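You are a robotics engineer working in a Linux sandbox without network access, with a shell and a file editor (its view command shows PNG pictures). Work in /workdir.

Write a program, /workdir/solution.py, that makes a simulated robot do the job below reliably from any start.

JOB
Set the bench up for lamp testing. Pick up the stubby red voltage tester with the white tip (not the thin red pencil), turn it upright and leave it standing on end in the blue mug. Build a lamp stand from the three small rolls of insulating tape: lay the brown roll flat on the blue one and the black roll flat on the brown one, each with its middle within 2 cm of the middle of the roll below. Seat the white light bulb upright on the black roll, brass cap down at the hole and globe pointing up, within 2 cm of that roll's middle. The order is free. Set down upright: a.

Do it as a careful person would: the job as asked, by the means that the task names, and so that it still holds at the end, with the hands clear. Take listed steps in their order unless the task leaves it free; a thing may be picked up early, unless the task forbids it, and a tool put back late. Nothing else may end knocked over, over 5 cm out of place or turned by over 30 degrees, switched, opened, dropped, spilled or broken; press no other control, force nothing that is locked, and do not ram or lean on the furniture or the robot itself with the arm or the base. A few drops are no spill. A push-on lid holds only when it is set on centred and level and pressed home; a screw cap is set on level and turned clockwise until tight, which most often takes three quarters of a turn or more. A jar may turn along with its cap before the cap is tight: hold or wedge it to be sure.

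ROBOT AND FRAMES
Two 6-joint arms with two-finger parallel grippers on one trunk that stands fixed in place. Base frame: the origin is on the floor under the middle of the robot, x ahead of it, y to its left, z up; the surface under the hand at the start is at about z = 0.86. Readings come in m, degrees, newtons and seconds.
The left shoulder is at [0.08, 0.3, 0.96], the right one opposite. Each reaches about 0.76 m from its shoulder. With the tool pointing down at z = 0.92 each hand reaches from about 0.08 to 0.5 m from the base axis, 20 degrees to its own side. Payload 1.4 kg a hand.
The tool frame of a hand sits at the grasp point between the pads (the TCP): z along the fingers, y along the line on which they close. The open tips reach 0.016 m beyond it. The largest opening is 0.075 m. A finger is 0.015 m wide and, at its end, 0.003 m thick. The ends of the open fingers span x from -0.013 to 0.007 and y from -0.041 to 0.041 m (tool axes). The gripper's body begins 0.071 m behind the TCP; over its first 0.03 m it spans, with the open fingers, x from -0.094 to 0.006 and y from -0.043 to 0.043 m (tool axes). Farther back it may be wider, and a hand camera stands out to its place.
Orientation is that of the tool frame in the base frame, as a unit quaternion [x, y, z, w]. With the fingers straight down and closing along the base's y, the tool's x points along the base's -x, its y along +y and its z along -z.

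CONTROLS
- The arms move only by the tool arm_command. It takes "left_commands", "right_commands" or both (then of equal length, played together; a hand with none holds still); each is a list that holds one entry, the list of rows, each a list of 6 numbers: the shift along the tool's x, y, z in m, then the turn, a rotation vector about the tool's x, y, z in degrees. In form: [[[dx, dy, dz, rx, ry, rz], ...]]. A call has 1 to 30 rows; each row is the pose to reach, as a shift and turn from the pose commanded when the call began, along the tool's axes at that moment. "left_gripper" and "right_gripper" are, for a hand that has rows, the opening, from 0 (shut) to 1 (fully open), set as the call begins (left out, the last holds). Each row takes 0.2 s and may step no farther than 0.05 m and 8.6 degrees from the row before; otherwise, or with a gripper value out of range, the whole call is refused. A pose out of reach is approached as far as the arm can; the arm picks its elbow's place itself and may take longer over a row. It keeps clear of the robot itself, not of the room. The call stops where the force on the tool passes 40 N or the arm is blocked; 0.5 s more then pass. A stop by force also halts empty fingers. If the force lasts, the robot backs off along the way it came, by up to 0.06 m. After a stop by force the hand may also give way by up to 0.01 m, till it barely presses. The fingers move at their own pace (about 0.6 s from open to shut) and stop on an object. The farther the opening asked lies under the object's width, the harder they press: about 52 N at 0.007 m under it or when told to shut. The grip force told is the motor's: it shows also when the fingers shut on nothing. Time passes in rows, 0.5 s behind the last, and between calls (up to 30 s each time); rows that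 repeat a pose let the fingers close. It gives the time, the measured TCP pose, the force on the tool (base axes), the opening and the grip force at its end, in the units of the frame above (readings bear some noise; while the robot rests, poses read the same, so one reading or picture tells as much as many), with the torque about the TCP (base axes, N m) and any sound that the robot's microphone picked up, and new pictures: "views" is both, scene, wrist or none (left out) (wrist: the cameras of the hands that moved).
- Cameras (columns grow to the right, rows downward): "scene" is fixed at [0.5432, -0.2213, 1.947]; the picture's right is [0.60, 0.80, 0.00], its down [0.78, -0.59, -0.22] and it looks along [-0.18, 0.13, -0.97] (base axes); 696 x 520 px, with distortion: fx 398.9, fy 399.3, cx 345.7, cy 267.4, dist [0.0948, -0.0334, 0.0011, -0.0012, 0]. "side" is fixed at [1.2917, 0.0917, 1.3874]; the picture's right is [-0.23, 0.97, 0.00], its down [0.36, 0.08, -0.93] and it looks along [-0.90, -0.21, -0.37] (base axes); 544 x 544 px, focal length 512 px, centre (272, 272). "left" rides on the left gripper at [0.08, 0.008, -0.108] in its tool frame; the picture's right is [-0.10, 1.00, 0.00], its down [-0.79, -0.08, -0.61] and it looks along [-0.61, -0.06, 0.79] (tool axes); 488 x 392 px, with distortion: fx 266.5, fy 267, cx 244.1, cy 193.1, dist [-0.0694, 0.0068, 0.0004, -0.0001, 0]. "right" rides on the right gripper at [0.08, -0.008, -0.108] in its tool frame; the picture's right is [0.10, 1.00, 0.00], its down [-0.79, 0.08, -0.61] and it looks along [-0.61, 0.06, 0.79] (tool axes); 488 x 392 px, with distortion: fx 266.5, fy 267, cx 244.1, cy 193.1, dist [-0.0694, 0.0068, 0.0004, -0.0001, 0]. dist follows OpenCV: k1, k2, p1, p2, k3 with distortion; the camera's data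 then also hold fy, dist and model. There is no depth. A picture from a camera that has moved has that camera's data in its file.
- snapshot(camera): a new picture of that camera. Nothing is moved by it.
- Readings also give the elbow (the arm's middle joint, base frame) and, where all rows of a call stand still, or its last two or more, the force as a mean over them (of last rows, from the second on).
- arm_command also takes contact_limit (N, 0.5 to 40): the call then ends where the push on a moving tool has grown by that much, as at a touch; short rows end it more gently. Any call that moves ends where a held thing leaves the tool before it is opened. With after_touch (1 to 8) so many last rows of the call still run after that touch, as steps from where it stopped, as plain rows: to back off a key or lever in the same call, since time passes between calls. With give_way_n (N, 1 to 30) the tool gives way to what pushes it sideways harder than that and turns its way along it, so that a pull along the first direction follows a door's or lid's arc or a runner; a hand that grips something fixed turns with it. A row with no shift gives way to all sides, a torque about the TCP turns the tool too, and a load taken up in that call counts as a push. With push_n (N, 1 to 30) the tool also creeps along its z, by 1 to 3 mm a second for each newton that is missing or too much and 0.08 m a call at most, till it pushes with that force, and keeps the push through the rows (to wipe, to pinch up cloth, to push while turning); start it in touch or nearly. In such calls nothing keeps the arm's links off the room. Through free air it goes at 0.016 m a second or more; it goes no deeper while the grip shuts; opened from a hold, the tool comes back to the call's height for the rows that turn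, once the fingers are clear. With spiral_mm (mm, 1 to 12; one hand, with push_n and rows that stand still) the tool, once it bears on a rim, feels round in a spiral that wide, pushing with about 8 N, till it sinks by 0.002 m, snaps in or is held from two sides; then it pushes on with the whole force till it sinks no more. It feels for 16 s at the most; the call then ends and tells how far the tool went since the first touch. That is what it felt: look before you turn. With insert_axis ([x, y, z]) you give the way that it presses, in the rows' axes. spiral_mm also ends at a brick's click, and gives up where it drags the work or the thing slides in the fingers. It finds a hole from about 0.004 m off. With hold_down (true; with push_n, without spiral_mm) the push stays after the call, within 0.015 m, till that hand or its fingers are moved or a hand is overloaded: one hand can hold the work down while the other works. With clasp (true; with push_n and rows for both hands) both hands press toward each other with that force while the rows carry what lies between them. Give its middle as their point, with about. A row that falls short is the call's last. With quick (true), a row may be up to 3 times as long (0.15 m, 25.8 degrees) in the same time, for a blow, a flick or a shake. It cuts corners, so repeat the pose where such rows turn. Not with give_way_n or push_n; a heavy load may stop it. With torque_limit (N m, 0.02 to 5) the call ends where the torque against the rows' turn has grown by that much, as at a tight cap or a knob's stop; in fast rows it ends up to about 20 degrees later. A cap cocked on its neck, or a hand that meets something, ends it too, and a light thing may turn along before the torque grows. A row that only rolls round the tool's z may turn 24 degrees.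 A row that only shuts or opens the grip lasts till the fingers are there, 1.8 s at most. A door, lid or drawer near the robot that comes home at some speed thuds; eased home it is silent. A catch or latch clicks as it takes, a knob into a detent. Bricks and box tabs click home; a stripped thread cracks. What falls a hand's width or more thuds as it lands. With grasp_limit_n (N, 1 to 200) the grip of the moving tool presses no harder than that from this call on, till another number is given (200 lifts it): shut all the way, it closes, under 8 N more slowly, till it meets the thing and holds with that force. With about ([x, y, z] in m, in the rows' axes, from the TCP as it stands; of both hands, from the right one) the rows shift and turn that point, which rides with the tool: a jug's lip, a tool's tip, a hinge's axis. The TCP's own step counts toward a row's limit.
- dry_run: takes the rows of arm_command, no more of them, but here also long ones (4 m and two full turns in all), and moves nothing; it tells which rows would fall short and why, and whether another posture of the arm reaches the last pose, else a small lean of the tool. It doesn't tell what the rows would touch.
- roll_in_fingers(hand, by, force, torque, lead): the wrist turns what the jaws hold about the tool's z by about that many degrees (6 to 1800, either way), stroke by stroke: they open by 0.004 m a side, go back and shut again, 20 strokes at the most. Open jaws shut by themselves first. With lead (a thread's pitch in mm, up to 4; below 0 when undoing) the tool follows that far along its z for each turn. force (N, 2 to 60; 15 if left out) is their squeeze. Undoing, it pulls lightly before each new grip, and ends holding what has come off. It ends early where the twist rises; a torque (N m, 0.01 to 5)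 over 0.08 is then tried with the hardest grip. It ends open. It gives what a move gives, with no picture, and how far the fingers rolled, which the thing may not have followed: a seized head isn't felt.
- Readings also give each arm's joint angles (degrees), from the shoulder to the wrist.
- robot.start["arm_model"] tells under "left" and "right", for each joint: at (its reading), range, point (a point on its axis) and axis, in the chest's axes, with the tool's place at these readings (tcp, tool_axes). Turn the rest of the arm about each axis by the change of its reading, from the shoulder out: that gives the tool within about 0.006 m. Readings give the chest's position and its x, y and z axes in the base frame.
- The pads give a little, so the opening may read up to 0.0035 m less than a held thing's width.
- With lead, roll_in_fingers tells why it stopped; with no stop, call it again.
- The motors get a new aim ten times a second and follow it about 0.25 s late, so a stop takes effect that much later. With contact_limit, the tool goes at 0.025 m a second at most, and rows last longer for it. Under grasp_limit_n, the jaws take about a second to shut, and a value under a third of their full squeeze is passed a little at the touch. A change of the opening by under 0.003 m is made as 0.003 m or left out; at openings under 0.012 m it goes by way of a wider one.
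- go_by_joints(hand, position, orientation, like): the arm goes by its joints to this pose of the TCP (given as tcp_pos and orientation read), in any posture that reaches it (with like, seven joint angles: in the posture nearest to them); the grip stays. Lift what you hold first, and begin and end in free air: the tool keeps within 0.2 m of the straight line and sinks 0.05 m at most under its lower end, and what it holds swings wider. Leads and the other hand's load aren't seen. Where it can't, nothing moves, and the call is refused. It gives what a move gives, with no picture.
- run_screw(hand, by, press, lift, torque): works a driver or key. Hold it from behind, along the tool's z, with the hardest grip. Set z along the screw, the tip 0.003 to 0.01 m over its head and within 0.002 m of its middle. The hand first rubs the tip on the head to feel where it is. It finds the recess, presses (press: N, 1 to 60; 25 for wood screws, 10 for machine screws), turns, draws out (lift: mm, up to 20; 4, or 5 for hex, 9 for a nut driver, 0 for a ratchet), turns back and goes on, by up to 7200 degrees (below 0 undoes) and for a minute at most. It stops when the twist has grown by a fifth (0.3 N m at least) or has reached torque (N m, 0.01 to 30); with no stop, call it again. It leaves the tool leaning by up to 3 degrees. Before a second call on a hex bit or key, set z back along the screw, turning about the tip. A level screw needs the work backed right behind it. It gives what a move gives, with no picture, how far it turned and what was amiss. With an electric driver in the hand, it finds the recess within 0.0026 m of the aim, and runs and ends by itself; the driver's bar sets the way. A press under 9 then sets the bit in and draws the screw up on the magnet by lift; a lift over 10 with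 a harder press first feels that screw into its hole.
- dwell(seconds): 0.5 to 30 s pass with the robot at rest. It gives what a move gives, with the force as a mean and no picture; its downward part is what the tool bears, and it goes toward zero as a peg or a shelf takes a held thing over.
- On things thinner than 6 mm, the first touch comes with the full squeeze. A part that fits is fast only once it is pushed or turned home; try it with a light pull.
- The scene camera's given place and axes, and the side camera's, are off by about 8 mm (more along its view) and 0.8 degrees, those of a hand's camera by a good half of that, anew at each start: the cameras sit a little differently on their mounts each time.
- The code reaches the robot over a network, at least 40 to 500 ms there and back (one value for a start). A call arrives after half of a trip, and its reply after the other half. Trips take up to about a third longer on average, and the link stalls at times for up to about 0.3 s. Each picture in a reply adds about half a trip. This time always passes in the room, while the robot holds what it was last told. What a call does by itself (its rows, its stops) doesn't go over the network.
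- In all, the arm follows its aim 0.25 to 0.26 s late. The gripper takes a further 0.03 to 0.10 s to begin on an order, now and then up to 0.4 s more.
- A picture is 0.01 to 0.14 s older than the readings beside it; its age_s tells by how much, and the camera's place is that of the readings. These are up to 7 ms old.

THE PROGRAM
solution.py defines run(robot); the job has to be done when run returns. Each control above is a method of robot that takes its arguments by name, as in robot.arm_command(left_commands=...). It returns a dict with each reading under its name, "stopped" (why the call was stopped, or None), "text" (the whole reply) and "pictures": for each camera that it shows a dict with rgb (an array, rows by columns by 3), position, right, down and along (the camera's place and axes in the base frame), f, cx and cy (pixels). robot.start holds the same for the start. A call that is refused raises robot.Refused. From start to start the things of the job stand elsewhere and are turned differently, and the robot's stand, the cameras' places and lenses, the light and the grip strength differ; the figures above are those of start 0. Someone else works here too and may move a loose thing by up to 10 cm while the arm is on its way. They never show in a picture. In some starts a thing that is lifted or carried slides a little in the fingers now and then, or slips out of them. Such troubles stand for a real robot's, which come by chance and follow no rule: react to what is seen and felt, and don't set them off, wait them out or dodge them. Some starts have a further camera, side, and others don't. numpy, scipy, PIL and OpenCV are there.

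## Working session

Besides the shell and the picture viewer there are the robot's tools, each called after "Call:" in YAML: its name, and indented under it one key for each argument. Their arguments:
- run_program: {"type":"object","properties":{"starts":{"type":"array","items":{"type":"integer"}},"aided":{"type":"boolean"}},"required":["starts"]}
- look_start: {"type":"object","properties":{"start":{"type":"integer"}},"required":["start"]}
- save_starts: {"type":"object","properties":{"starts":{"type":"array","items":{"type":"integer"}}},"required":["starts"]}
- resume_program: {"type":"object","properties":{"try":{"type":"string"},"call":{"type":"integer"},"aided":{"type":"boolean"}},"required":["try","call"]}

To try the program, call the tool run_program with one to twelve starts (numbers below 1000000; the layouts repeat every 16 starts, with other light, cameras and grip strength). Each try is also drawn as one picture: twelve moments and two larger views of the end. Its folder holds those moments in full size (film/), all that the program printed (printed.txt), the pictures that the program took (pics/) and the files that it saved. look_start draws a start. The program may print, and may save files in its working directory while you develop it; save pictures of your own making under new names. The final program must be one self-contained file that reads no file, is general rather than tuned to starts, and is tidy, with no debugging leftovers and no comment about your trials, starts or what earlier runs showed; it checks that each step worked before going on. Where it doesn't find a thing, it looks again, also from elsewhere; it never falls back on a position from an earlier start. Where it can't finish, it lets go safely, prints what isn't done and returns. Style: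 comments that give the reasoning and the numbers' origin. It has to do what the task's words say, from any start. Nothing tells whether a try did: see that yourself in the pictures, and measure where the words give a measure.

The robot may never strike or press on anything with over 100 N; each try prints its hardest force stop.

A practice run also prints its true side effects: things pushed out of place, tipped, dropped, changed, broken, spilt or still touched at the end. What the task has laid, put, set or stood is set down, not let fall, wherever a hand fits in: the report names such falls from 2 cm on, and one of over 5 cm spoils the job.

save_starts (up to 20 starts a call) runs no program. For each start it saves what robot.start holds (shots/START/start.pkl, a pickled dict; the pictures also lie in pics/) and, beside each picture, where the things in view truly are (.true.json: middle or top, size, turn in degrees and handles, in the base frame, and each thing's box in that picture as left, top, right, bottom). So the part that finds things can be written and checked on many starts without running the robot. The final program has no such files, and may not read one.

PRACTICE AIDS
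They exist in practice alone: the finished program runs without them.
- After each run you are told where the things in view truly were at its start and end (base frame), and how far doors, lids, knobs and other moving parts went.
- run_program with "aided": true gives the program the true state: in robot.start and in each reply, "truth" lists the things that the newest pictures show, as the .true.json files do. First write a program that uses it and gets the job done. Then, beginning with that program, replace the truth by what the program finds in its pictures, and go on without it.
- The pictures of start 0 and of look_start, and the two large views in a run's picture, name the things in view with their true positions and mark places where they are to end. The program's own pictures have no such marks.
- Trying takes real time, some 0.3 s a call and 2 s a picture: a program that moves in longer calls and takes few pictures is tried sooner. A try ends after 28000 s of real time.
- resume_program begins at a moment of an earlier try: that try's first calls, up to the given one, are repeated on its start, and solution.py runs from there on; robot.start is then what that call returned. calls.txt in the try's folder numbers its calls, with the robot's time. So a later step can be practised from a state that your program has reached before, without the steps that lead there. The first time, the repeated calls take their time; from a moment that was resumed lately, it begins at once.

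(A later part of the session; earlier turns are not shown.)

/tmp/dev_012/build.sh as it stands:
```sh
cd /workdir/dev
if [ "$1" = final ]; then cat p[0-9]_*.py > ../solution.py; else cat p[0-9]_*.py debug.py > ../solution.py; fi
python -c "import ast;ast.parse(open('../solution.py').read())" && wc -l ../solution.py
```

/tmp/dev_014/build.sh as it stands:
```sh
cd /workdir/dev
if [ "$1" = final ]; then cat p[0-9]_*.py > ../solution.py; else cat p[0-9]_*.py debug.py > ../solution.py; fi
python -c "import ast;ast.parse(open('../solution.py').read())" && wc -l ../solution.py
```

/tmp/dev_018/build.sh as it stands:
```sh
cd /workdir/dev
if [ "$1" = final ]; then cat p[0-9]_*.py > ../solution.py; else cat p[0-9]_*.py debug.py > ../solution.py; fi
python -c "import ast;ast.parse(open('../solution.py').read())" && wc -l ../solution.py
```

Call:
run_program:
  starts: [1600,1617,1634,1651,1668,1685,1702,1719,1736,1753,1770,1787]

```text
start 1600: the program ran to its end; ended at 305 s after 153 calls; force stops 0; side effects: none; picture: runs/019_start1600/film.png
truly, at the start (base frame, m): voltage pen middle [0.495, 0.206, 0.87], turned -32.0 degrees; mug middle [0.541, 0.058, 0.907], turned -49.0 degrees; roll of insulating tape middle [0.532, -0.203, 0.869], turned -6.0 degrees; roll of insulating tape middle [0.57, -0.078, 0.869], turned 121.0 degrees; roll of insulating tape middle [0.435, -0.219, 0.869], turned -99.0 degrees; lamp marked a middle [0.7, -0.334, 0.906], turned -115.0 degrees; voltage pen power switch middle [0.465, 0.225, 0.884], turned to -7.0 degrees (shut -7.0, open 7.0); right rail screw middle [0.791, 0.22, 0.903], slid to 0.0 (shut 0.0, open 0.016); carcass rail middle [0.8, 0.3, 0.878], turned -93.0 degrees; right rail bracket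 middle [0.804, 0.22, 0.903], turned to -0.0 degrees (shut 0.0, open 90.0); front leg plate middle [0.78, -0.52, 0.877], turned -90.0 degrees; left dowel middle [0.794, 0.09, 0.906], slid to 0.0 (shut 0.0, open 0.012)
truly, at the end (base frame, m): voltage pen middle [0.511, 0.077, 0.941], turned 161.0 degrees; mug middle [0.541, 0.058, 0.907], turned -49.0 degrees; roll of insulating tape middle [0.572, -0.077, 0.888], turned 4.0 degrees; roll of insulating tape middle [0.57, -0.078, 0.869], turned 121.0 degrees; roll of insulating tape middle [0.575, -0.074, 0.907], turned -88.0 degrees; lamp marked a middle [0.575, -0.073, 0.963], turned -84.0 degrees
truly, parts that move: voltage pen power switch turns from -7 (shut) to 7 (open) degrees: -7 at the start, -7 to -7 on the way, -7 at the end; right rail screw slides from 0 (shut) to 16 (open) mm: 0 at the start, 0 to 0 on the way, 0 at the end; right rail bracket turns from 0 (shut) to 90 (open) degrees: -0 at the start, -0 to -0 on the way, -0 at the end; left dowel slides from 0 (shut) to 12 (open) mm: 0 at the start, 0 to 0 on the way, 0 at the end; left rail screw slides from 0 (shut) to 16 (open) mm: 0 at the start, 0 to 0 on the way, 0 at the end; left rail bracket turns from 0 (shut) to 90 (open) degrees: -0 at the start, -0 to -0 on the way, -0 at the end; right dowel slides from 0 (shut) to 12 (open) mm: 0 at the start, 0 to 0 on the way, 0 at the end
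The bench is set up for lamp testing.

start 1617: the program ran to its end; ended at 286 s after 157 calls; force stops 0; side effects: none; picture: runs/019_start1617/film.png
truly, at the start (base frame, m): voltage pen middle [0.486, 0.214, 0.87], turned 23.0 degrees; mug middle [0.607, 0.072, 0.907], turned 2.0 degrees; roll of insulating tape middle [0.551, -0.267, 0.869], turned 6.0 degrees; roll of insulating tape middle [0.581, -0.045, 0.869], turned -75.0 degrees; roll of insulating tape middle [0.438, -0.013, 0.869], turned -34.0 degrees; lamp marked a middle [0.723, -0.22, 0.906], turned -33.0 degrees; voltage pen power switch middle [0.454, 0.2, 0.884], turned to -7.0 degrees (shut -7.0, open 7.0); right rail screw middle [0.791, 0.22, 0.903], slid to 0.0 (shut 0.0, open 0.016); carcass rail middle [0.8, 0.3, 0.878], turned -93.0 degrees; left rail screw middle [0.799, 0.38, 0.903], slid to 0.0 (shut 0.0, open 0.016); right rail bracket middle [0.804, 0.22, 0.903], turned to -0.0 degrees (shut 0.0, open 90.0); left rail bracket middle [0.812, 0.379, 0.903], turned to -0.0 degrees (shut 0.0, open 90.0); front leg plate middle [0.78, -0.52, 0.877], turned -90.0 degrees
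truly, at the end (base frame, m): voltage pen middle [0.573, 0.08, 0.941], turned 151.0 degrees; mug middle [0.607, 0.072, 0.907], turned 3.0 degrees; roll of insulating tape middle [0.581, -0.044, 0.888], turned 66.0 degrees; roll of insulating tape middle [0.581, -0.045, 0.869], turned -75.0 degrees; roll of insulating tape middle [0.588, -0.041, 0.907], turned -15.0 degrees; lamp marked a middle [0.589, -0.046, 0.963], turned -150.0 degrees
truly, parts that move: voltage pen power switch turns from -7 (shut) to 7 (open) degrees: -7 at the start, -7 to -7 on the way, -7 at the end; right rail screw slides from 0 (shut) to 16 (open) mm: 0 at the start, 0 to 0 on the way, 0 at the end; left rail screw slides from 0 (shut) to 16 (open) mm: 0 at the start, 0 to 0 on the way, 0 at the end; right rail bracket turns from 0 (shut) to 90 (open) degrees: -0 at the start, -0 to -0 on the way, -0 at the end; left rail bracket turns from 0 (shut) to 90 (open) degrees: -0 at the start, -0 to -0 on the way, -0 at the end; left dowel slides from 0 (shut) to 12 (open) mm: 0 at the start, 0 to 0 on the way, 0 at the end; right dowel slides from 0 (shut) to 12 (open) mm: 0 at the start, 0 to 0 on the way, 0 at the end
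While trying to seat the bulb on the black roll: the bulb slipped out of the fingers.
The bench is set up for lamp testing.

start 1634: the program ran to its end; ended at 468 s after 225 calls; force stops 0; side effects: none; picture: runs/019_start1634/film.png
truly, at the start (base frame, m): voltage pen middle [0.654, 0.32, 0.87], turned 105.0 degrees; mug middle [0.566, 0.107, 0.907], turned 153.0 degrees; roll of insulating tape middle [0.594, -0.223, 0.869], turned -50.0 degrees; roll of insulating tape middle [0.62, -0.027, 0.869], turned -26.0 degrees; roll of insulating tape middle [0.481, -0.144, 0.869], turned -8.0 degrees; lamp marked a middle [0.772, -0.28, 0.906], turned -3.0 degrees; voltage pen power switch middle [0.663, 0.286, 0.884], turned to -7.0 degrees (shut -7.0, open 7.0); right rail screw middle [0.841, 0.27, 0.903], slid to 0.0 (shut 0.0, open 0.016)
truly, at the end (base frame, m): voltage pen middle [0.583, 0.103, 0.942], turned 132.0 degrees; mug middle [0.566, 0.107, 0.907], turned 153.0 degrees; roll of insulating tape middle [0.622, -0.025, 0.888], turned -28.0 degrees; roll of insulating tape middle [0.62, -0.027, 0.869], turned -26.0 degrees; roll of insulating tape middle [0.625, -0.023, 0.907], turned 0.0 degrees; lamp marked a middle [0.622, -0.022, 0.963], turned 34.0 degrees
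truly, parts that move: voltage pen power switch turns from -7 (shut) to 7 (open) degrees: -7 at the start, -7 to -7 on the way, -7 at the end; right rail screw slides from 0 (shut) to 16 (open) mm: 0 at the start, 0 to 0 on the way, 0 at the end; left rail screw slides from 0 (shut) to 16 (open) mm: 0 at the start, 0 to 0 on the way, 0 at the end; left rail bracket turns from 0 (shut) to 90 (open) degrees: -0 at the start, -0 to -0 on the way, -0 at the end; right rail bracket turns from 0 (shut) to 90 (open) degrees: -0 at the start, -0 to -0 on the way, -0 at the end; left dowel slides from 0 (shut) to 12 (open) mm: 0 at the start, 0 to 0 on the way, 0 at the end; right dowel slides from 0 (shut) to 12 (open) mm: 0 at the start, 0 to 0 on the way, 0 at the end
While trying to stand the voltage tester in the mug: the tester has moved.
While trying to stand the voltage tester in the mug: the tester slipped out of the fingers.
While trying to seat the bulb on the black roll: the bulb slipped out of the fingers.
The bench is set up for lamp testing.

start 1651: the program ran to its end; ended at 370 s after 183 calls; force stops 0; side effects: none; picture: runs/019_start1651/film.png
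truly, at the start (base frame, m): voltage pen middle [0.548, 0.223, 0.87], turned -12.0 degrees; mug middle [0.713, -0.052, 0.907], turned -105.0 degrees; roll of insulating tape middle [0.567, -0.383, 0.869], turned -125.0 degrees; roll of insulating tape middle [0.59, -0.186, 0.869], turned -82.0 degrees; roll of insulating tape middle [0.487, -0.05, 0.869], turned -131.0 degrees; lamp marked a middle [0.706, -0.37, 0.906], turned -133.0 degrees; voltage pen power switch middle [0.513, 0.23, 0.884], turned to -7.0 degrees (shut -7.0, open 7.0)
truly, at the end (base frame, m): voltage pen middle [0.703, -0.024, 0.941], turned 150.0 degrees; mug middle [0.713, -0.052, 0.907], turned -105.0 degrees; roll of insulating tape middle [0.591, -0.183, 0.888], turned -103.0 degrees; roll of insulating tape middle [0.59, -0.186, 0.869], turned -82.0 degrees; roll of insulating tape middle [0.595, -0.184, 0.907], turned -151.0 degrees; lamp marked a middle [0.594, -0.183, 0.963], turned -99.0 degrees
truly, parts that move: voltage pen power switch turns from -7 (shut) to 7 (open) degrees: -7 at the start, -7 to -7 on the way, -7 at the end; right rail screw slides from 0 (shut) to 16 (open) mm: 0 at the start, 0 to 0 on the way, 0 at the end; right rail bracket turns from 0 (shut) to 90 (open) degrees: -0 at the start, -0 to -0 on the way, -0 at the end; left rail bracket turns from 0 (shut) to 90 (open) degrees: -0 at the start, -0 to -0 on the way, -0 at the end; left dowel slides from 0 (shut) to 12 (open) mm: 0 at the start, 0 to 0 on the way, 0 at the end; right dowel slides from 0 (shut) to 12 (open) mm: 0 at the start, 0 to 0 on the way, 0 at the end; left rail screw slides from 0 (shut) to 16 (open) mm: 0 at the start, 0 to 0 on the way, 0 at the end; hot glue gun trigger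 slides from 0 (shut) to 8 (open) mm: -0 at the start, -0 to -0 on the way, -0 at the end
While trying to stand the voltage tester in the mug: the tester has moved.
The bench is set up for lamp testing.

start 1668: the program ran to its end; ended at 254 s after 142 calls; force stops 0; side effects: none; picture: runs/019_start1668/film.png
truly, at the start (base frame, m): voltage pen middle [0.4, 0.147, 0.87], turned -58.0 degrees; mug middle [0.589, 0.181, 0.907], turned 14.0 degrees; roll of insulating tape middle [0.386, -0.229, 0.869], turned 91.0 degrees; roll of insulating tape middle [0.512, -0.035, 0.869], turned -11.0 degrees; roll of insulating tape middle [0.392, -0.048, 0.869], turned 4.0 degrees; lamp marked a middle [0.587, -0.172, 0.906], turned 103.0 degrees; voltage pen power switch middle [0.381, 0.177, 0.884], turned to -7.0 degrees (shut -7.0, open 7.0); right rail screw middle [0.741, 0.27, 0.903], slid to 0.0 (shut 0.0, open 0.016); carcass rail middle [0.75, 0.35, 0.878], turned -93.0 degrees; right rail bracket middle [0.754, 0.27, 0.903], turned to -0.0 degrees (shut 0.0, open 90.0); left rail screw middle [0.749, 0.43, 0.903], slid to 0.0 (shut 0.0, open 0.016); left dowel middle [0.744, 0.14, 0.906], slid to 0.0 (shut 0.0, open 0.012); left rail bracket middle [0.762, 0.429, 0.903], turned to -0.0 degrees (shut 0.0, open 90.0); dowelled rail middle [0.75, 0.07, 0.878], turned -85.0 degrees
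truly, at the end (base frame, m): voltage pen middle [0.557, 0.182, 0.94], turned 165.0 degrees; mug middle [0.589, 0.181, 0.907], turned 14.0 degrees; roll of insulating tape middle [0.514, -0.036, 0.888], turned 101.0 degrees; roll of insulating tape middle [0.512, -0.035, 0.869], turned -11.0 degrees; roll of insulating tape middle [0.518, -0.034, 0.907], turned -5.0 degrees; lamp marked a middle [0.519, -0.032, 0.963], turned 122.0 degrees
truly, parts that move: voltage pen power switch turns from -7 (shut) to 7 (open) degrees: -7 at the start, -7 to -7 on the way, -7 at the end; right rail screw slides from 0 (shut) to 16 (open) mm: 0 at the start, 0 to 0 on the way, 0 at the end; right rail bracket turns from 0 (shut) to 90 (open) degrees: -0 at the start, -0 to -0 on the way, -0 at the end; left rail screw slides from 0 (shut) to 16 (open) mm: 0 at the start, 0 to 0 on the way, 0 at the end; left dowel slides from 0 (shut) to 12 (open) mm: 0 at the start, 0 to 0 on the way, 0 at the end; left rail bracket turns from 0 (shut) to 90 (open) degrees: -0 at the start, -0 to -0 on the way, -0 at the end; right dowel slides from 0 (shut) to 12 (open) mm: 0 at the start, 0 to 0 on the way, 0 at the end
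While trying to lay the brown roll on the blue one: the brown roll has moved.
The bench is set up for lamp testing.

start 1685: the program ran to its end; ended at 230 s after 129 calls; force stops 0; side effects: none; picture: runs/019_start1685/film.png
truly, at the start (base frame, m): voltage pen middle [0.515, 0.117, 0.87], turned -76.0 degrees; mug middle [0.64, -0.028, 0.907], turned 1.0 degrees; roll of insulating tape middle [0.461, -0.197, 0.869], turned 78.0 degrees; roll of insulating tape middle [0.633, -0.237, 0.869], turned -112.0 degrees; roll of insulating tape middle [0.485, -0.086, 0.869], turned -94.0 degrees; lamp marked a middle [0.633, -0.369, 0.906], turned 93.0 degrees; voltage pen power switch middle [0.506, 0.151, 0.884], turned to -7.0 degrees (shut -7.0, open 7.0); carcass rail middle [0.8, 0.25, 0.878], turned -93.0 degrees; right rail screw middle [0.791, 0.17, 0.903], slid to 0.0 (shut 0.0, open 0.016); right rail bracket middle [0.804, 0.17, 0.903], turned to -0.0 degrees (shut 0.0, open 90.0)
truly, at the end (base frame, m): voltage pen middle [0.607, -0.025, 0.94], turned 154.0 degrees; mug middle [0.64, -0.028, 0.907], turned 1.0 degrees; roll of insulating tape middle [0.635, -0.238, 0.888], turned 69.0 degrees; roll of insulating tape middle [0.633, -0.237, 0.869], turned -112.0 degrees; roll of insulating tape middle [0.635, -0.239, 0.907], turned -113.0 degrees; lamp marked a middle [0.637, -0.238, 0.963], turned 112.0 degrees
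truly, parts that move: voltage pen power switch turns from -7 (shut) to 7 (open) degrees: -7 at the start, -7 to -7 on the way, -7 at the end; right rail screw slides from 0 (shut) to 16 (open) mm: 0 at the start, 0 to 0 on the way, 0 at the end; right rail bracket turns from 0 (shut) to 90 (open) degrees: -0 at the start, -0 to -0 on the way, -0 at the end; left dowel slides from 0 (shut) to 12 (open) mm: 0 at the start, 0 to 0 on the way, 0 at the end; right dowel slides from 0 (shut) to 12 (open) mm: 0 at the start, 0 to 0 on the way, 0 at the end; hot glue gun trigger slides from 0 (shut) to 8 (open) mm: -0 at the start, -0 to -0 on the way, -0 at the end
The bench is set up for lamp testing.

start 1702: the program ran to its end; ended at 660 s after 396 calls; force stops 0; side effects: none; picture: runs/019_start1702/film.png
truly, at the start (base frame, m): voltage pen middle [0.55, 0.275, 0.87], turned -27.0 degrees; mug middle [0.667, 0.079, 0.907], turned -179.0 degrees; roll of insulating tape middle [0.593, -0.137, 0.869], turned 71.0 degrees; roll of insulating tape middle [0.446, -0.1, 0.869], turned -148.0 degrees; roll of insulating tape middle [0.528, 0.008, 0.869], turned 154.0 degrees; lamp marked a middle [0.728, -0.258, 0.906], turned 95.0 degrees; voltage pen power switch middle [0.519, 0.291, 0.884], turned to -7.0 degrees (shut -7.0, open 7.0); front leg plate middle [0.78, -0.52, 0.877], turned -90.0 degrees
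truly, at the end (base frame, m): voltage pen middle [0.695, 0.075, 0.942], turned 171.0 degrees; mug middle [0.667, 0.079, 0.907], turned -179.0 degrees; roll of insulating tape middle [0.446, -0.1, 0.888], turned 77.0 degrees; roll of insulating tape middle [0.446, -0.1, 0.869], turned -148.0 degrees; roll of insulating tape middle [0.448, -0.103, 0.907], turned 141.0 degrees; lamp marked a middle [0.449, -0.104, 0.963], turned 124.0 degrees
truly, parts that move: voltage pen power switch turns from -7 (shut) to 7 (open) degrees: -7 at the start, -7 to -7 on the way, -7 at the end; right rail screw slides from 0 (shut) to 16 (open) mm: 0 at the start, 0 to 0 on the way, 0 at the end; left rail screw slides from 0 (shut) to 16 (open) mm: 0 at the start, 0 to 0 on the way, 0 at the end; right rail bracket turns from 0 (shut) to 90 (open) degrees: -0 at the start, -0 to -0 on the way, -0 at the end; left rail bracket turns from 0 (shut) to 90 (open) degrees: -0 at the start, -0 to -0 on the way, -0 at the end; left dowel slides from 0 (shut) to 12 (open) mm: 0 at the start, 0 to 0 on the way, 0 at the end; right dowel slides from 0 (shut) to 12 (open) mm: 0 at the start, 0 to 0 on the way, 0 at the end
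While trying to stand the voltage tester in the mug: the tester slipped out of the fingers.
While trying to lay the brown roll on the blue one: the brown roll slipped out of the fingers.
While trying to lay the black roll on the brown one: the brown roll is off its place.
While trying to lay the black roll on the brown one: the brown roll is off its place.
While trying to lay the black roll on the brown one: the brown roll is off its place.
The bench is set up for lamp testing.

start 1719: the program ran to its end; ended at 228 s after 140 calls; force stops 0; side effects: none; picture: runs/019_start1719/film.png
truly, at the start (base frame, m): voltage pen middle [0.5, 0.183, 0.87], turned 61.0 degrees; mug middle [0.62, 0.025, 0.907], turned 44.0 degrees; roll of insulating tape middle [0.467, -0.32, 0.869], turned 77.0 degrees; roll of insulating tape middle [0.565, -0.113, 0.869], turned 13.0 degrees; roll of insulating tape middle [0.453, -0.019, 0.869], turned 40.0 degrees; lamp marked a middle [0.635, -0.272, 0.906], turned 112.0 degrees; voltage pen power switch middle [0.483, 0.153, 0.884], turned to -7.0 degrees (shut -7.0, open 7.0); right rail screw middle [0.791, 0.22, 0.903], slid to 0.0 (shut 0.0, open 0.016); carcass rail middle [0.8, 0.3, 0.878], turned -93.0 degrees; left rail screw middle [0.799, 0.38, 0.903], slid to 0.0 (shut 0.0, open 0.016); right rail bracket middle [0.804, 0.22, 0.903], turned to -0.0 degrees (shut 0.0, open 90.0); left rail bracket middle [0.812, 0.379, 0.903], turned to -0.0 degrees (shut 0.0, open 90.0); front leg plate middle [0.78, -0.52, 0.877], turned -90.0 degrees; left dowel middle [0.794, 0.09, 0.906], slid to 0.0 (shut 0.0, open 0.012)
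truly, at the end (base frame, m): voltage pen middle [0.61, 0.007, 0.942], turned 156.0 degrees; mug middle [0.62, 0.025, 0.907], turned 44.0 degrees; roll of insulating tape middle [0.565, -0.115, 0.888], turned 128.0 degrees; roll of insulating tape middle [0.565, -0.113, 0.869], turned 13.0 degrees; roll of insulating tape middle [0.568, -0.115, 0.907], turned 30.0 degrees; lamp marked a middle [0.567, -0.115, 0.963], turned 132.0 degrees
truly, parts that move: voltage pen power switch turns from -7 (shut) to 7 (open) degrees: -7 at the start, -7 to -7 on the way, -7 at the end; right rail screw slides from 0 (shut) to 16 (open) mm: 0 at the start, 0 to 0 on the way, 0 at the end; left rail screw slides from 0 (shut) to 16 (open) mm: 0 at the start, 0 to 0 on the way, 0 at the end; right rail bracket turns from 0 (shut) to 90 (open) degrees: -0 at the start, -0 to -0 on the way, -0 at the end; left rail bracket turns from 0 (shut) to 90 (open) degrees: -0 at the start, -0 to -0 on the way, -0 at the end; left dowel slides from 0 (shut) to 12 (open) mm: 0 at the start, 0 to 0 on the way, 0 at the end; right dowel slides from 0 (shut) to 12 (open) mm: 0 at the start, 0 to 0 on the way, 0 at the end
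The bench is set up for lamp testing.

start 1736: the program ran to its end; ended at 217 s after 138 calls; force stops 0; side effects: none; picture: runs/019_start1736/film.png
truly, at the start (base frame, m): voltage pen middle [0.485, 0.194, 0.87], turned 69.0 degrees; mug middle [0.675, -0.028, 0.907], turned -109.0 degrees; roll of insulating tape middle [0.482, -0.182, 0.869], turned -160.0 degrees; roll of insulating tape middle [0.595, -0.275, 0.869], turned 59.0 degrees; roll of insulating tape middle [0.464, -0.06, 0.869], turned 137.0 degrees; lamp marked a middle [0.487, -0.306, 0.906], turned -101.0 degrees; voltage pen power switch middle [0.473, 0.161, 0.884], turned to -7.0 degrees (shut -7.0, open 7.0); left rail screw middle [0.799, 0.33, 0.903], slid to 0.0 (shut 0.0, open 0.016); carcass rail middle [0.8, 0.25, 0.878], turned -93.0 degrees; right rail screw middle [0.791, 0.17, 0.903], slid to 0.0 (shut 0.0, open 0.016); left rail bracket middle [0.812, 0.329, 0.903], turned to -0.0 degrees (shut 0.0, open 90.0); right rail bracket middle [0.804, 0.17, 0.903], turned to -0.0 degrees (shut 0.0, open 90.0)
truly, at the end (base frame, m): voltage pen middle [0.696, -0.02, 0.942], turned -133.0 degrees; mug middle [0.675, -0.028, 0.907], turned -109.0 degrees; roll of insulating tape middle [0.595, -0.275, 0.888], turned 170.0 degrees; roll of insulating tape middle [0.595, -0.275, 0.869], turned 59.0 degrees; roll of insulating tape middle [0.601, -0.274, 0.907], turned 96.0 degrees; lamp marked a middle [0.597, -0.272, 0.963], turned -100.0 degrees
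truly, parts that move: voltage pen power switch turns from -7 (shut) to 7 (open) degrees: -7 at the start, -7 to -7 on the way, -7 at the end; left rail screw slides from 0 (shut) to 16 (open) mm: 0 at the start, 0 to 0 on the way, 0 at the end; right rail screw slides from 0 (shut) to 16 (open) mm: 0 at the start, 0 to 0 on the way, 0 at the end; left rail bracket turns from 0 (shut) to 90 (open) degrees: -0 at the start, -0 to -0 on the way, -0 at the end; right rail bracket turns from 0 (shut) to 90 (open) degrees: -0 at the start, -0 to -0 on the way, -0 at the end; left dowel slides from 0 (shut) to 12 (open) mm: 0 at the start, 0 to 0 on the way, 0 at the end; right dowel slides from 0 (shut) to 12 (open) mm: 0 at the start, 0 to 0 on the way, 0 at the end; impact driver trigger slides from 0 (shut) to 8 (open) mm: -0 at the start, -0 to -0 on the way, -0 at the end
The bench is set up for lamp testing.

start 1753: the program ran to its end; ended at 266 s after 153 calls; force stops 0; side effects: none; picture: runs/019_start1753/film.png
truly, at the start (base frame, m): voltage pen middle [0.503, 0.137, 0.87], turned -177.0 degrees; mug middle [0.65, 0.029, 0.907], turned 85.0 degrees; roll of insulating tape middle [0.409, -0.245, 0.869], turned -8.0 degrees; roll of insulating tape middle [0.475, -0.138, 0.869], turned -172.0 degrees; roll of insulating tape middle [0.426, 0.001, 0.869], turned 10.0 degrees; lamp marked a middle [0.53, -0.311, 0.906], turned 106.0 degrees; voltage pen power switch middle [0.538, 0.139, 0.884], turned to -7.0 degrees (shut -7.0, open 7.0); right rail screw middle [0.741, 0.27, 0.903], slid to 0.0 (shut 0.0, open 0.016); carcass rail middle [0.75, 0.35, 0.878], turned -93.0 degrees; right rail bracket middle [0.754, 0.27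, 0.903], turned to -0.0 degrees (shut 0.0, open 90.0); left rail screw middle [0.749, 0.43, 0.903], slid to 0.0 (shut 0.0, open 0.016); left dowel middle [0.744, 0.14, 0.906], slid to 0.0 (shut 0.0, open 0.012); left rail bracket middle [0.762, 0.429, 0.903], turned to -0.0 degrees (shut 0.0, open 90.0); dowelled rail middle [0.75, 0.07, 0.878], turned -85.0 degrees
truly, at the end (base frame, m): voltage pen middle [0.635, 0.02, 0.941], turned 152.0 degrees; mug middle [0.65, 0.029, 0.907], turned 85.0 degrees; roll of insulating tape middle [0.476, -0.138, 0.888], turned 2.0 degrees; roll of insulating tape middle [0.475, -0.138, 0.869], turned -172.0 degrees; roll of insulating tape middle [0.476, -0.138, 0.907], turned -10.0 degrees; lamp marked a middle [0.478, -0.136, 0.963], turned 126.0 degrees
truly, parts that move: voltage pen power switch turns from -7 (shut) to 7 (open) degrees: -7 at the start, -7 to -7 on the way, -7 at the end; right rail screw slides from 0 (shut) to 16 (open) mm: 0 at the start, 0 to 0 on the way, 0 at the end; right rail bracket turns from 0 (shut) to 90 (open) degrees: -0 at the start, -0 to -0 on the way, -0 at the end; left rail screw slides from 0 (shut) to 16 (open) mm: 0 at the start, 0 to 0 on the way, 0 at the end; left dowel slides from 0 (shut) to 12 (open) mm: 0 at the start, 0 to 0 on the way, 0 at the end; left rail bracket turns from 0 (shut) to 90 (open) degrees: -0 at the start, -0 to -0 on the way, -0 at the end; right dowel slides from 0 (shut) to 12 (open) mm: 0 at the start, 0 to 0 on the way, 0 at the end; hot glue gun trigger slides from 0 (shut) to 8 (open) mm: -0 at the start, -0 to -0 on the way, -0 at the end
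The bench is set up for lamp testing.

start 1770: the program ran to its end; ended at 207 s after 131 calls; force stops 0; side effects: none; picture: runs/019_start1770/film.png
truly, at the start (base frame, m): voltage pen middle [0.435, 0.318, 0.87], turned 117.0 degrees; mug middle [0.683, 0.019, 0.907], turned -84.0 degrees; roll of insulating tape middle [0.442, -0.168, 0.869], turned -115.0 degrees; roll of insulating tape middle [0.567, -0.05, 0.869], turned 159.0 degrees; roll of insulating tape middle [0.427, 0.008, 0.869], turned 87.0 degrees; lamp marked a middle [0.658, -0.26, 0.906], turned 40.0 degrees; voltage pen power switch middle [0.451, 0.287, 0.884], turned to -7.0 degrees (shut -7.0, open 7.0); front leg plate middle [0.78, -0.47, 0.877], turned -90.0 degrees
truly, at the end (base frame, m): voltage pen middle [0.671, 0.031, 0.942], turned -146.0 degrees; mug middle [0.678, 0.017, 0.907], turned -89.0 degrees; roll of insulating tape middle [0.569, -0.048, 0.888], turned -112.0 degrees; roll of insulating tape middle [0.567, -0.05, 0.869], turned 159.0 degrees; roll of insulating tape middle [0.571, -0.048, 0.907], turned 67.0 degrees; lamp marked a middle [0.572, -0.048, 0.963], turned 70.0 degrees
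truly, parts that move: voltage pen power switch turns from -7 (shut) to 7 (open) degrees: -7 at the start, -7 to -6.4 on the way, -7 at the end; right rail screw slides from 0 (shut) to 16 (open) mm: 0 at the start, 0 to 0 on the way, 0 at the end; left rail screw slides from 0 (shut) to 16 (open) mm: 0 at the start, 0 to 0 on the way, 0 at the end; right rail bracket turns from 0 (shut) to 90 (open) degrees: -0 at the start, -0 to -0 on the way, -0 at the end; left rail bracket turns from 0 (shut) to 90 (open) degrees: -0 at the start, -0 to -0 on the way, -0 at the end; left dowel slides from 0 (shut) to 12 (open) mm: 0 at the start, 0 to 0 on the way, 0 at the end; right dowel slides from 0 (shut) to 12 (open) mm: 0 at the start, 0 to 0 on the way, 0 at the end; impact driver trigger slides from 0 (shut) to 8 (open) mm: -0 at the start, -0 to -0 on the way, -0 at the end
The bench is set up for lamp testing.

start 1787: the program ran to its end; ended at 283 s after 167 calls; force stops 0; side effects: none; picture: runs/019_start1787/film.png
truly, at the start (base frame, m): voltage pen middle [0.547, 0.276, 0.87], turned -170.0 degrees; mug middle [0.589, 0.144, 0.907], turned 50.0 degrees; roll of insulating tape middle [0.484, -0.331, 0.869], turned 63.0 degrees; roll of insulating tape middle [0.546, -0.087, 0.869], turned 18.0 degrees; roll of insulating tape middle [0.42, -0.016, 0.869], turned -157.0 degrees; lamp marked a middle [0.699, -0.272, 0.906], turned 180.0 degrees; voltage pen power switch middle [0.582, 0.282, 0.884], turned to -7.0 degrees (shut -7.0, open 7.0); front leg plate middle [0.73, -0.52, 0.877], turned -90.0 degrees; drawer front middle [0.75, 0.66, 0.869], turned -86.0 degrees; right dowel middle [0.756, -0.05, 0.906], slid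 to 0.0 (shut 0.0, open 0.012); carcass rail middle [0.75, 0.3, 0.878], turned -93.0 degrees
truly, at the end (base frame, m): voltage pen middle [0.56, 0.135, 0.942], turned 162.0 degrees; mug middle [0.589, 0.144, 0.907], turned 50.0 degrees; roll of insulating tape middle [0.545, -0.087, 0.888], turned 81.0 degrees; roll of insulating tape middle [0.546, -0.087, 0.869], turned 18.0 degrees; roll of insulating tape middle [0.547, -0.087, 0.907], turned -166.0 degrees; lamp marked a middle [0.549, -0.085, 0.963], turned -160.0 degrees
truly, parts that move: voltage pen power switch turns from -7 (shut) to 7 (open) degrees: -7 at the start, -7 to -7 on the way, -7 at the end; right dowel slides from 0 (shut) to 12 (open) mm: 0 at the start, 0 to 0 on the way, 0 at the end; right rail screw slides from 0 (shut) to 16 (open) mm: 0 at the start, 0 to 0 on the way, 0 at the end; right rail bracket turns from 0 (shut) to 90 (open) degrees: -0 at the start, -0 to -0 on the way, -0 at the end; left dowel slides from 0 (shut) to 12 (open) mm: 0 at the start, 0 to 0 on the way, 0 at the end; left rail screw slides from 0 (shut) to 16 (open) mm: 0 at the start, 0 to 0 on the way, 0 at the end; left rail bracket turns from 0 (shut) to 90 (open) degrees: -0 at the start, -0 to -0 on the way, -0 at the end; impact driver trigger slides from 0 (shut) to 8 (open) mm: -0 at the start, -0 to -0 on the way, -0 at the end
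The bench is set up for lamp testing.
```

```bash
cd /workdir; md5sum solution.py; ls runs/019_start1702 runs/019_start1702/film; ls runs/019_start1702/pics | wc -l; cat runs/019_start1702/printed.txt; sed -n 1,5p runs/019_start1702/calls.txt | cut -c1-250; awk '{print}' runs/019_start1702/calls.txt | cut -c1-110 | grep -n -i "snapshot\|gripper\|go_by" | head -80
```

```text
a2628185dc567248291fbcceb700046f  solution.py
runs/019_start1702:
calls.txt
film
film.png
pics
printed.txt
solution.py

runs/019_start1702/film:
00_0s.png
01_47s.png
02_88s.png
03_127s.png
04_180s.png
05_261s.png
06_361s.png
07_408s.png
08_478s.png
09_559s.png
10_615s.png
11_660s.png
270
While trying to stand the voltage tester in the mug: the tester slipped out of the fingers.
While trying to lay the brown roll on the blue one: the brown roll slipped out of the fingers.
While trying to lay the black roll on the brown one: the brown roll is off its place.
While trying to lay the black roll on the brown one: the brown roll is off its place.
While trying to lay the black roll on the brown one: the brown roll is off its place.
The bench is set up for lamp testing.
1 5.0 s arm_command
2 5.8 s arm_command
3 9.8 s arm_command
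4 10.6 s arm_command
5 10.8 s snapshot
5:5 10.8 s snapshot
7:7 23.3 s snapshot
21:21 45.1 s go_by_joints
25:25 54.9 s snapshot
27:27 63.9 s snapshot
42:42 88.0 s snapshot
52:52 105.5 s snapshot
69:69 127.4 s snapshot
76:76 139.1 s snapshot
87:87 161.4 s snapshot
90:90 170.2 s snapshot
105:105 188.5 s go_by_joints
113:113 204.9 s snapshot
115:115 212.7 s snapshot
131:131 230.9 s snapshot
146:146 262.6 s snapshot
165:165 283.7 s snapshot
176:176 305.3 s snapshot
178:178 312.3 s snapshot
191:191 328.0 s snapshot
207:207 361.3 s snapshot
222:222 378.6 s snapshot
233:233 400.5 s snapshot
235:235 407.7 s snapshot
248:248 423.1 s snapshot
264:264 456.4 s snapshot
284:284 478.4 s snapshot
295:295 499.7 s snapshot
297:297 507.1 s snapshot
315:315 527.0 s snapshot
331:331 560.5 s snapshot
348:348 579.1 s snapshot
366:366 615.2 s snapshot
380:380 631.9 s snapshot
387:387 643.6 s snapshot
396:396 660.2 s snapshot
```

View /workdir/runs/019_start1702/film.png

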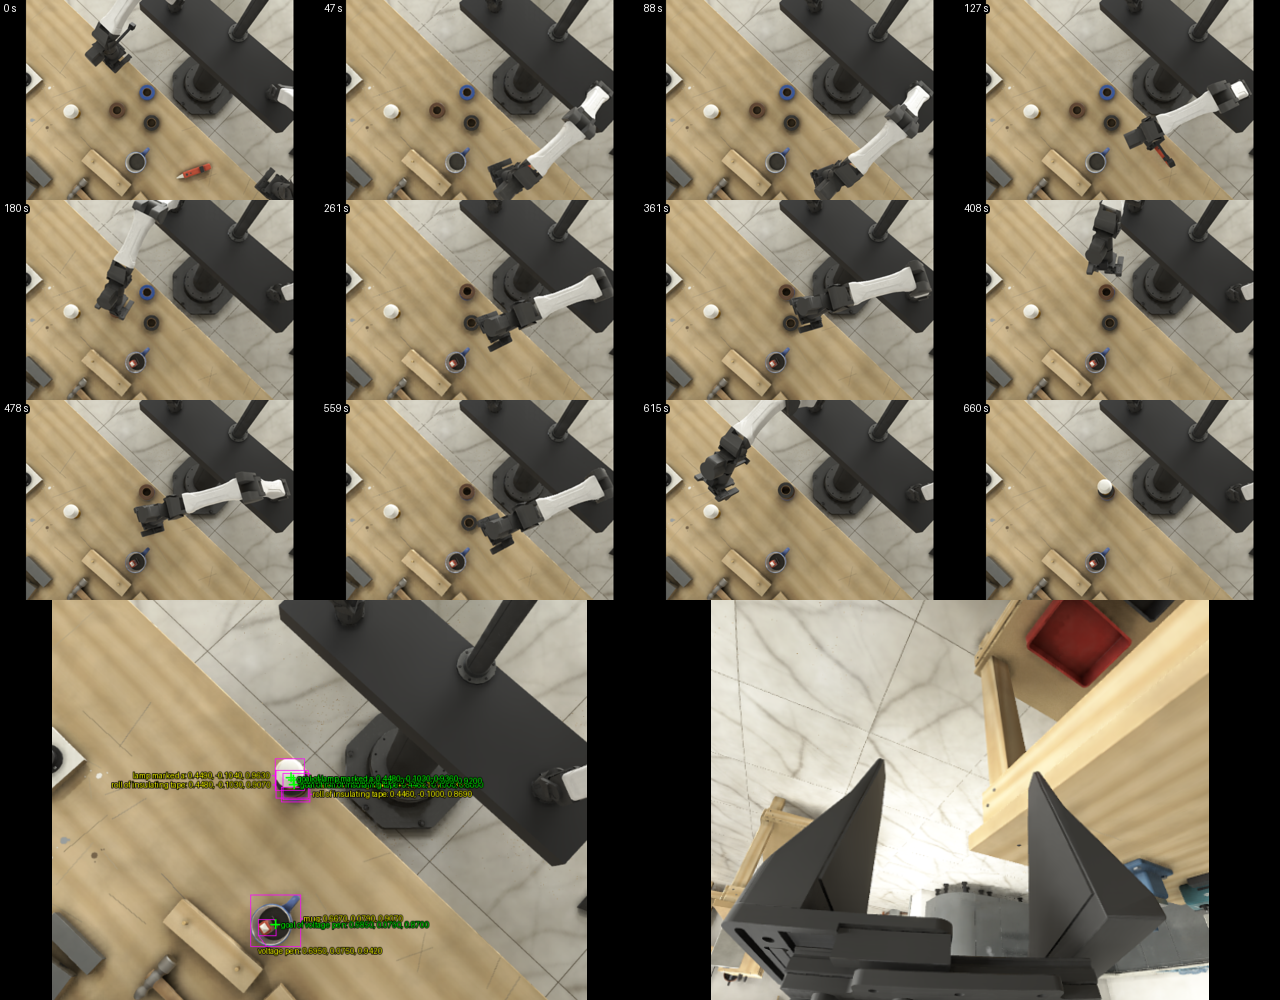

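```bash
cd /workdir; ls runs/019_start1702/pics | grep png | tr '\n' ' '; echo; sed -n 140,180p runs/019_start1702/calls.txt | tr '\n' ';'; cat dev/mont.py
```

```text
000_left.png 000_right.png 000_scene.png 000_side.png 002_right.png 005_left.png 006_scene.png 009_scene.png 010_left.png 014_left.png 018_left.png 022_left.png 032_scene.png 035_scene.png 036_left.png 040_left.png 044_left.png 048_left.png 052_left.png 053_scene.png 055_left.png 066_scene.png 067_left.png 072_left.png 075_left.png 081_left.png 085_left.png 086_scene.png 088_left.png 093_left.png 094_scene.png 098_left.png 107_scene.png 111_scene.png 112_right.png 116_right.png 118_right.png 121_right.png 124_right.png 137_scene.png 139_scene.png 140_right.png 144_right.png 147_right.png 149_right.png 152_right.png 155_right.png 156_scene.png 158_right.png 161_right.png 168_right.png 173_scene.png 174_left.png 179_left.png 182_left.png 184_left.png 189_left.png 192_left.png 193_scene.png 195_left.png 205_scene.png 207_scene.png 208_right.png 211_right.png 213_right.png 216_right.png 219_right.png 220_scene.png 222_right.png 226_right.png 232_right.png 237_scene.png 238_left.png 241_left.png 244_left.png 248_left.png 251_left.png 252_scene.png 254_left.png 264_scene.png 266_scene.png 267_right.png 270_right.png 273_right.png 275_right.png 278_right.png 279_scene.png 281_right.png 284_right.png 290_right.png 296_scene.png 297_left.png 301_left.png 303_left.png 308_left.png 312_left.png 315_left.png 316_scene.png 318_left.png 327_scene.png 329_scene.png 330_right.png 333_right.png 338_right.png 340_right.png 343_right.png 346_right.png 347_scene.png 349_right.png 352_right.png 359_right.png 364_scene.png 365_left.png 369_left.png 371_left.png 373_left.png 377_left.png 380_left.png 381_scene.png 383_left.png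 387_left.png 394_left.png 400_scene.png 401_right.png 404_right.png 406_right.png 408_right.png 410_right.png 413_right.png 414_scene.png 416_right.png 420_right.png 421_scene.png 428_right.png 430_scene.png 
140 245.1 s arm_command;141 246.4 s arm_command;142 247.2 s arm_command;143 254.6 s arm_command;144 261.4 s arm_command;145 262.6 s arm_command;146 262.6 s snapshot;147 263.6 s arm_command;148 266.2 s arm_command;149 267.1 s arm_command;150 268.1 s arm_command;151 269.1 s arm_command;152 269.9 s arm_command;153 271.6 s arm_command;154 272.6 s arm_command;155 273.4 s arm_command;156 274.4 s arm_command;157 275.2 s arm_command;158 276.7 s arm_command;159 277.7 s arm_command;160 278.7 s arm_command;161 279.5 s arm_command;162 281.2 s arm_command;163 282.8 s arm_command;164 283.6 s arm_command;165 283.7 s snapshot;166 285.6 s arm_command;167 286.4 s arm_command;168 287.8 s arm_command;169 289.6 s arm_command;170 290.8 s arm_command;171 292.4 s arm_command;172 294.2 s arm_command;173 296.2 s arm_command;174 302.8 s arm_command;175 305.2 s arm_command;176 305.3 s snapshot;177 312.3 s arm_command;178 312.3 s snapshot;179 313.2 s arm_command;180 316.4 s arm_command;import sys, cv2, numpy as np
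def mont(files,out,cols=3,scale=1.0):
    ims=[cv2.imread(f) if isinstance(f,str) else f for f in files]
    for i,(f,im) in enumerate(zip(files,ims)):
        if scale!=1: ims[i]=im=cv2.resize(im,None,fx=scale,fy=scale,interpolation=cv2.INTER_AREA if scale<1 else cv2.INTER_CUBIC)
        if isinstance(f,str): cv2.putText(im,f.split('/')[-1][:-4],(4,14),0,0.5,(0,0,255),1)
    h=max(i.shape[0] for i in ims); w=max(i.shape[1] for i in ims); rows=-(-len(ims)//cols)
    C=np.zeros((rows*h,cols*w,3),np.uint8)
    for k,im in enumerate(ims): C[k//cols*h:k//cols*h+im.shape[0],k%cols*w:k%cols*w+im.shape[1]]=im
    cv2.imwrite(out,C)
if __name__=='__main__':
    mont(sys.argv[4:],sys.argv[1],int(sys.argv[2]),float(sys.argv[3]))
```

```bash
cd /workdir; P=runs/019_start1702/pics; python dev/mont.py v/m1702.png 3 1.0 $P/168_right.png $P/195_left.png $P/232_right.png $P/254_left.png $P/318_left.png $P/383_left.png; sh dev/build.sh
```

```text
1870 ../solution.py
```

View /workdir/v/m1702.png

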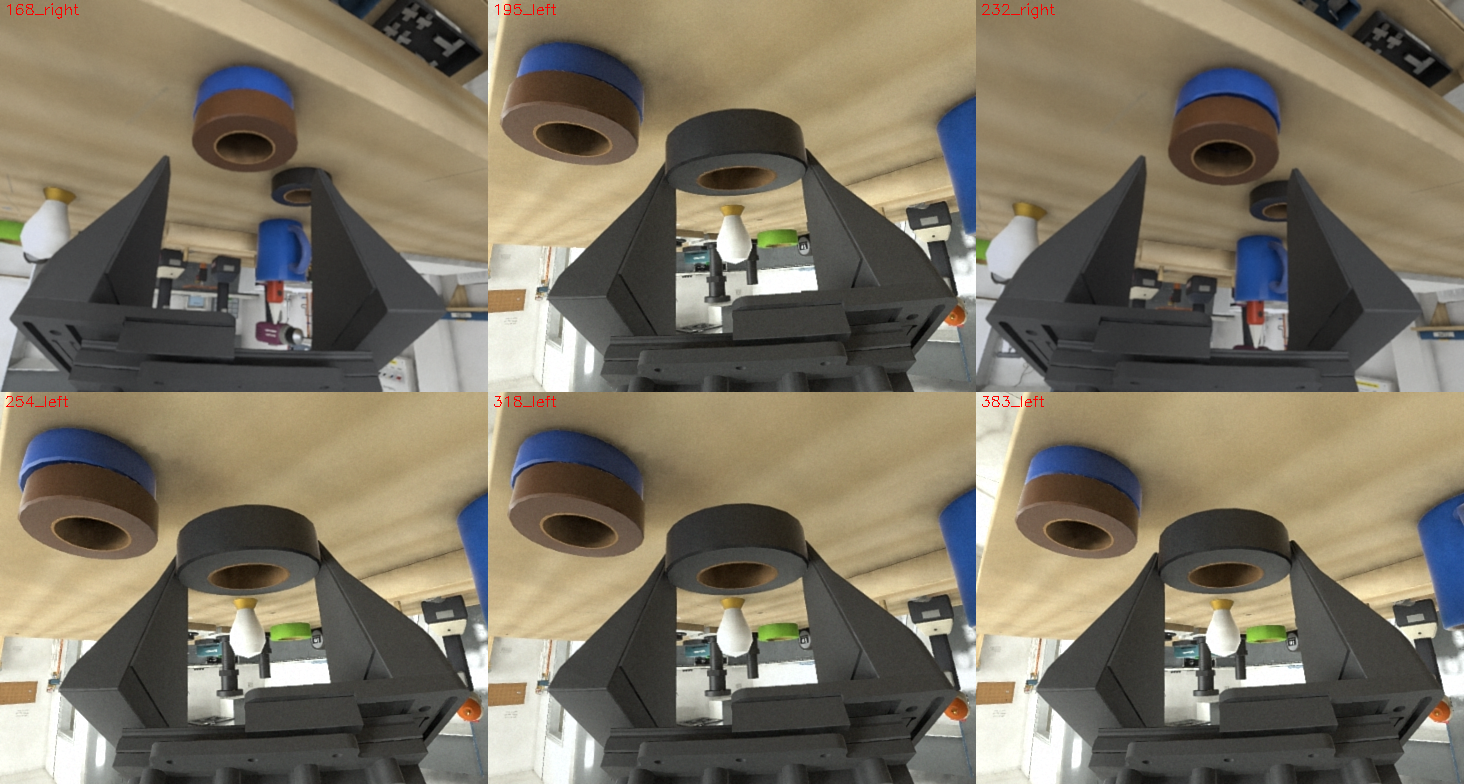

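Call:
run_program:
  starts: [1702,1770]
  aided: true

```text
start 1702: the program ran to its end; ended at 440 s after 253 calls; force stops 0; side effects: none; picture: runs/020_start1702/film.png
truly, at the start (base frame, m): voltage pen middle [0.55, 0.275, 0.87], turned -27.0 degrees; mug middle [0.667, 0.079, 0.907], turned -179.0 degrees; roll of insulating tape middle [0.593, -0.137, 0.869], turned 71.0 degrees; roll of insulating tape middle [0.446, -0.1, 0.869], turned -148.0 degrees; roll of insulating tape middle [0.528, 0.008, 0.869], turned 154.0 degrees; lamp marked a middle [0.728, -0.258, 0.906], turned 95.0 degrees; voltage pen power switch middle [0.519, 0.291, 0.884], turned to -7.0 degrees (shut -7.0, open 7.0); front leg plate middle [0.78, -0.52, 0.877], turned -90.0 degrees
truly, at the end (base frame, m): voltage pen middle [0.693, 0.071, 0.942], turned 177.0 degrees; mug middle [0.667, 0.079, 0.907], turned -179.0 degrees; roll of insulating tape middle [0.448, -0.103, 0.888], turned 70.0 degrees; roll of insulating tape middle [0.446, -0.1, 0.869], turned -148.0 degrees; roll of insulating tape middle [0.45, -0.107, 0.907], turned 135.0 degrees; lamp marked a middle [0.455, -0.107, 0.963], turned 125.0 degrees
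truly, parts that move: voltage pen power switch turns from -7 (shut) to 7 (open) degrees: -7 at the start, -7 to -7 on the way, -7 at the end; right rail screw slides from 0 (shut) to 16 (open) mm: 0 at the start, 0 to 0 on the way, 0 at the end; left rail screw slides from 0 (shut) to 16 (open) mm: 0 at the start, 0 to 0 on the way, 0 at the end; right rail bracket turns from 0 (shut) to 90 (open) degrees: -0 at the start, -0 to -0 on the way, -0 at the end; left rail bracket turns from 0 (shut) to 90 (open) degrees: -0 at the start, -0 to -0 on the way, -0 at the end; left dowel slides from 0 (shut) to 12 (open) mm: 0 at the start, 0 to 0 on the way, 0 at the end; right dowel slides from 0 (shut) to 12 (open) mm: 0 at the start, 0 to 0 on the way, 0 at the end
While trying to stand the voltage tester in the mug: the tester has moved.
While trying to lay the brown roll on the blue one: the brown roll slipped out of the fingers.
While trying to lay the black roll on the brown one: the brown roll is off its place.
The bench is set up for lamp testing.

start 1770: the program ran to its end; ended at 246 s after 154 calls; force stops 0; side effects: none; picture: runs/020_start1770/film.png
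truly, at the start (base frame, m): voltage pen middle [0.435, 0.318, 0.87], turned 117.0 degrees; mug middle [0.683, 0.019, 0.907], turned -84.0 degrees; roll of insulating tape middle [0.442, -0.168, 0.869], turned -115.0 degrees; roll of insulating tape middle [0.567, -0.05, 0.869], turned 159.0 degrees; roll of insulating tape middle [0.427, 0.008, 0.869], turned 87.0 degrees; lamp marked a middle [0.658, -0.26, 0.906], turned 40.0 degrees; voltage pen power switch middle [0.451, 0.287, 0.884], turned to -7.0 degrees (shut -7.0, open 7.0); front leg plate middle [0.78, -0.47, 0.877], turned -90.0 degrees
truly, at the end (base frame, m): voltage pen middle [0.68, 0.034, 0.942], turned -135.0 degrees; mug middle [0.683, 0.019, 0.907], turned -84.0 degrees; roll of insulating tape middle [0.568, -0.05, 0.888], turned -116.0 degrees; roll of insulating tape middle [0.567, -0.05, 0.869], turned 159.0 degrees; roll of insulating tape middle [0.571, -0.05, 0.907], turned 67.0 degrees; lamp marked a middle [0.57, -0.05, 0.963], turned 71.0 degrees
truly, parts that move: voltage pen power switch turns from -7 (shut) to 7 (open) degrees: -7 at the start, -7 to -7 on the way, -7 at the end; right rail screw slides from 0 (shut) to 16 (open) mm: 0 at the start, 0 to 0 on the way, 0 at the end; left rail screw slides from 0 (shut) to 16 (open) mm: 0 at the start, 0 to 0 on the way, 0 at the end; right rail bracket turns from 0 (shut) to 90 (open) degrees: -0 at the start, -0 to -0 on the way, -0 at the end; left rail bracket turns from 0 (shut) to 90 (open) degrees: -0 at the start, -0 to -0 on the way, -0 at the end; left dowel slides from 0 (shut) to 12 (open) mm: 0 at the start, 0 to 0 on the way, 0 at the end; right dowel slides from 0 (shut) to 12 (open) mm: 0 at the start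, 0 to 0 on the way, 0 at the end; impact driver trigger slides from 0 (shut) to 8 (open) mm: -0 at the start, -0 to -0 on the way, -0 at the end
While trying to lay the brown roll on the blue one: the brown roll slipped out of the fingers.
The bench is set up for lamp testing.
```

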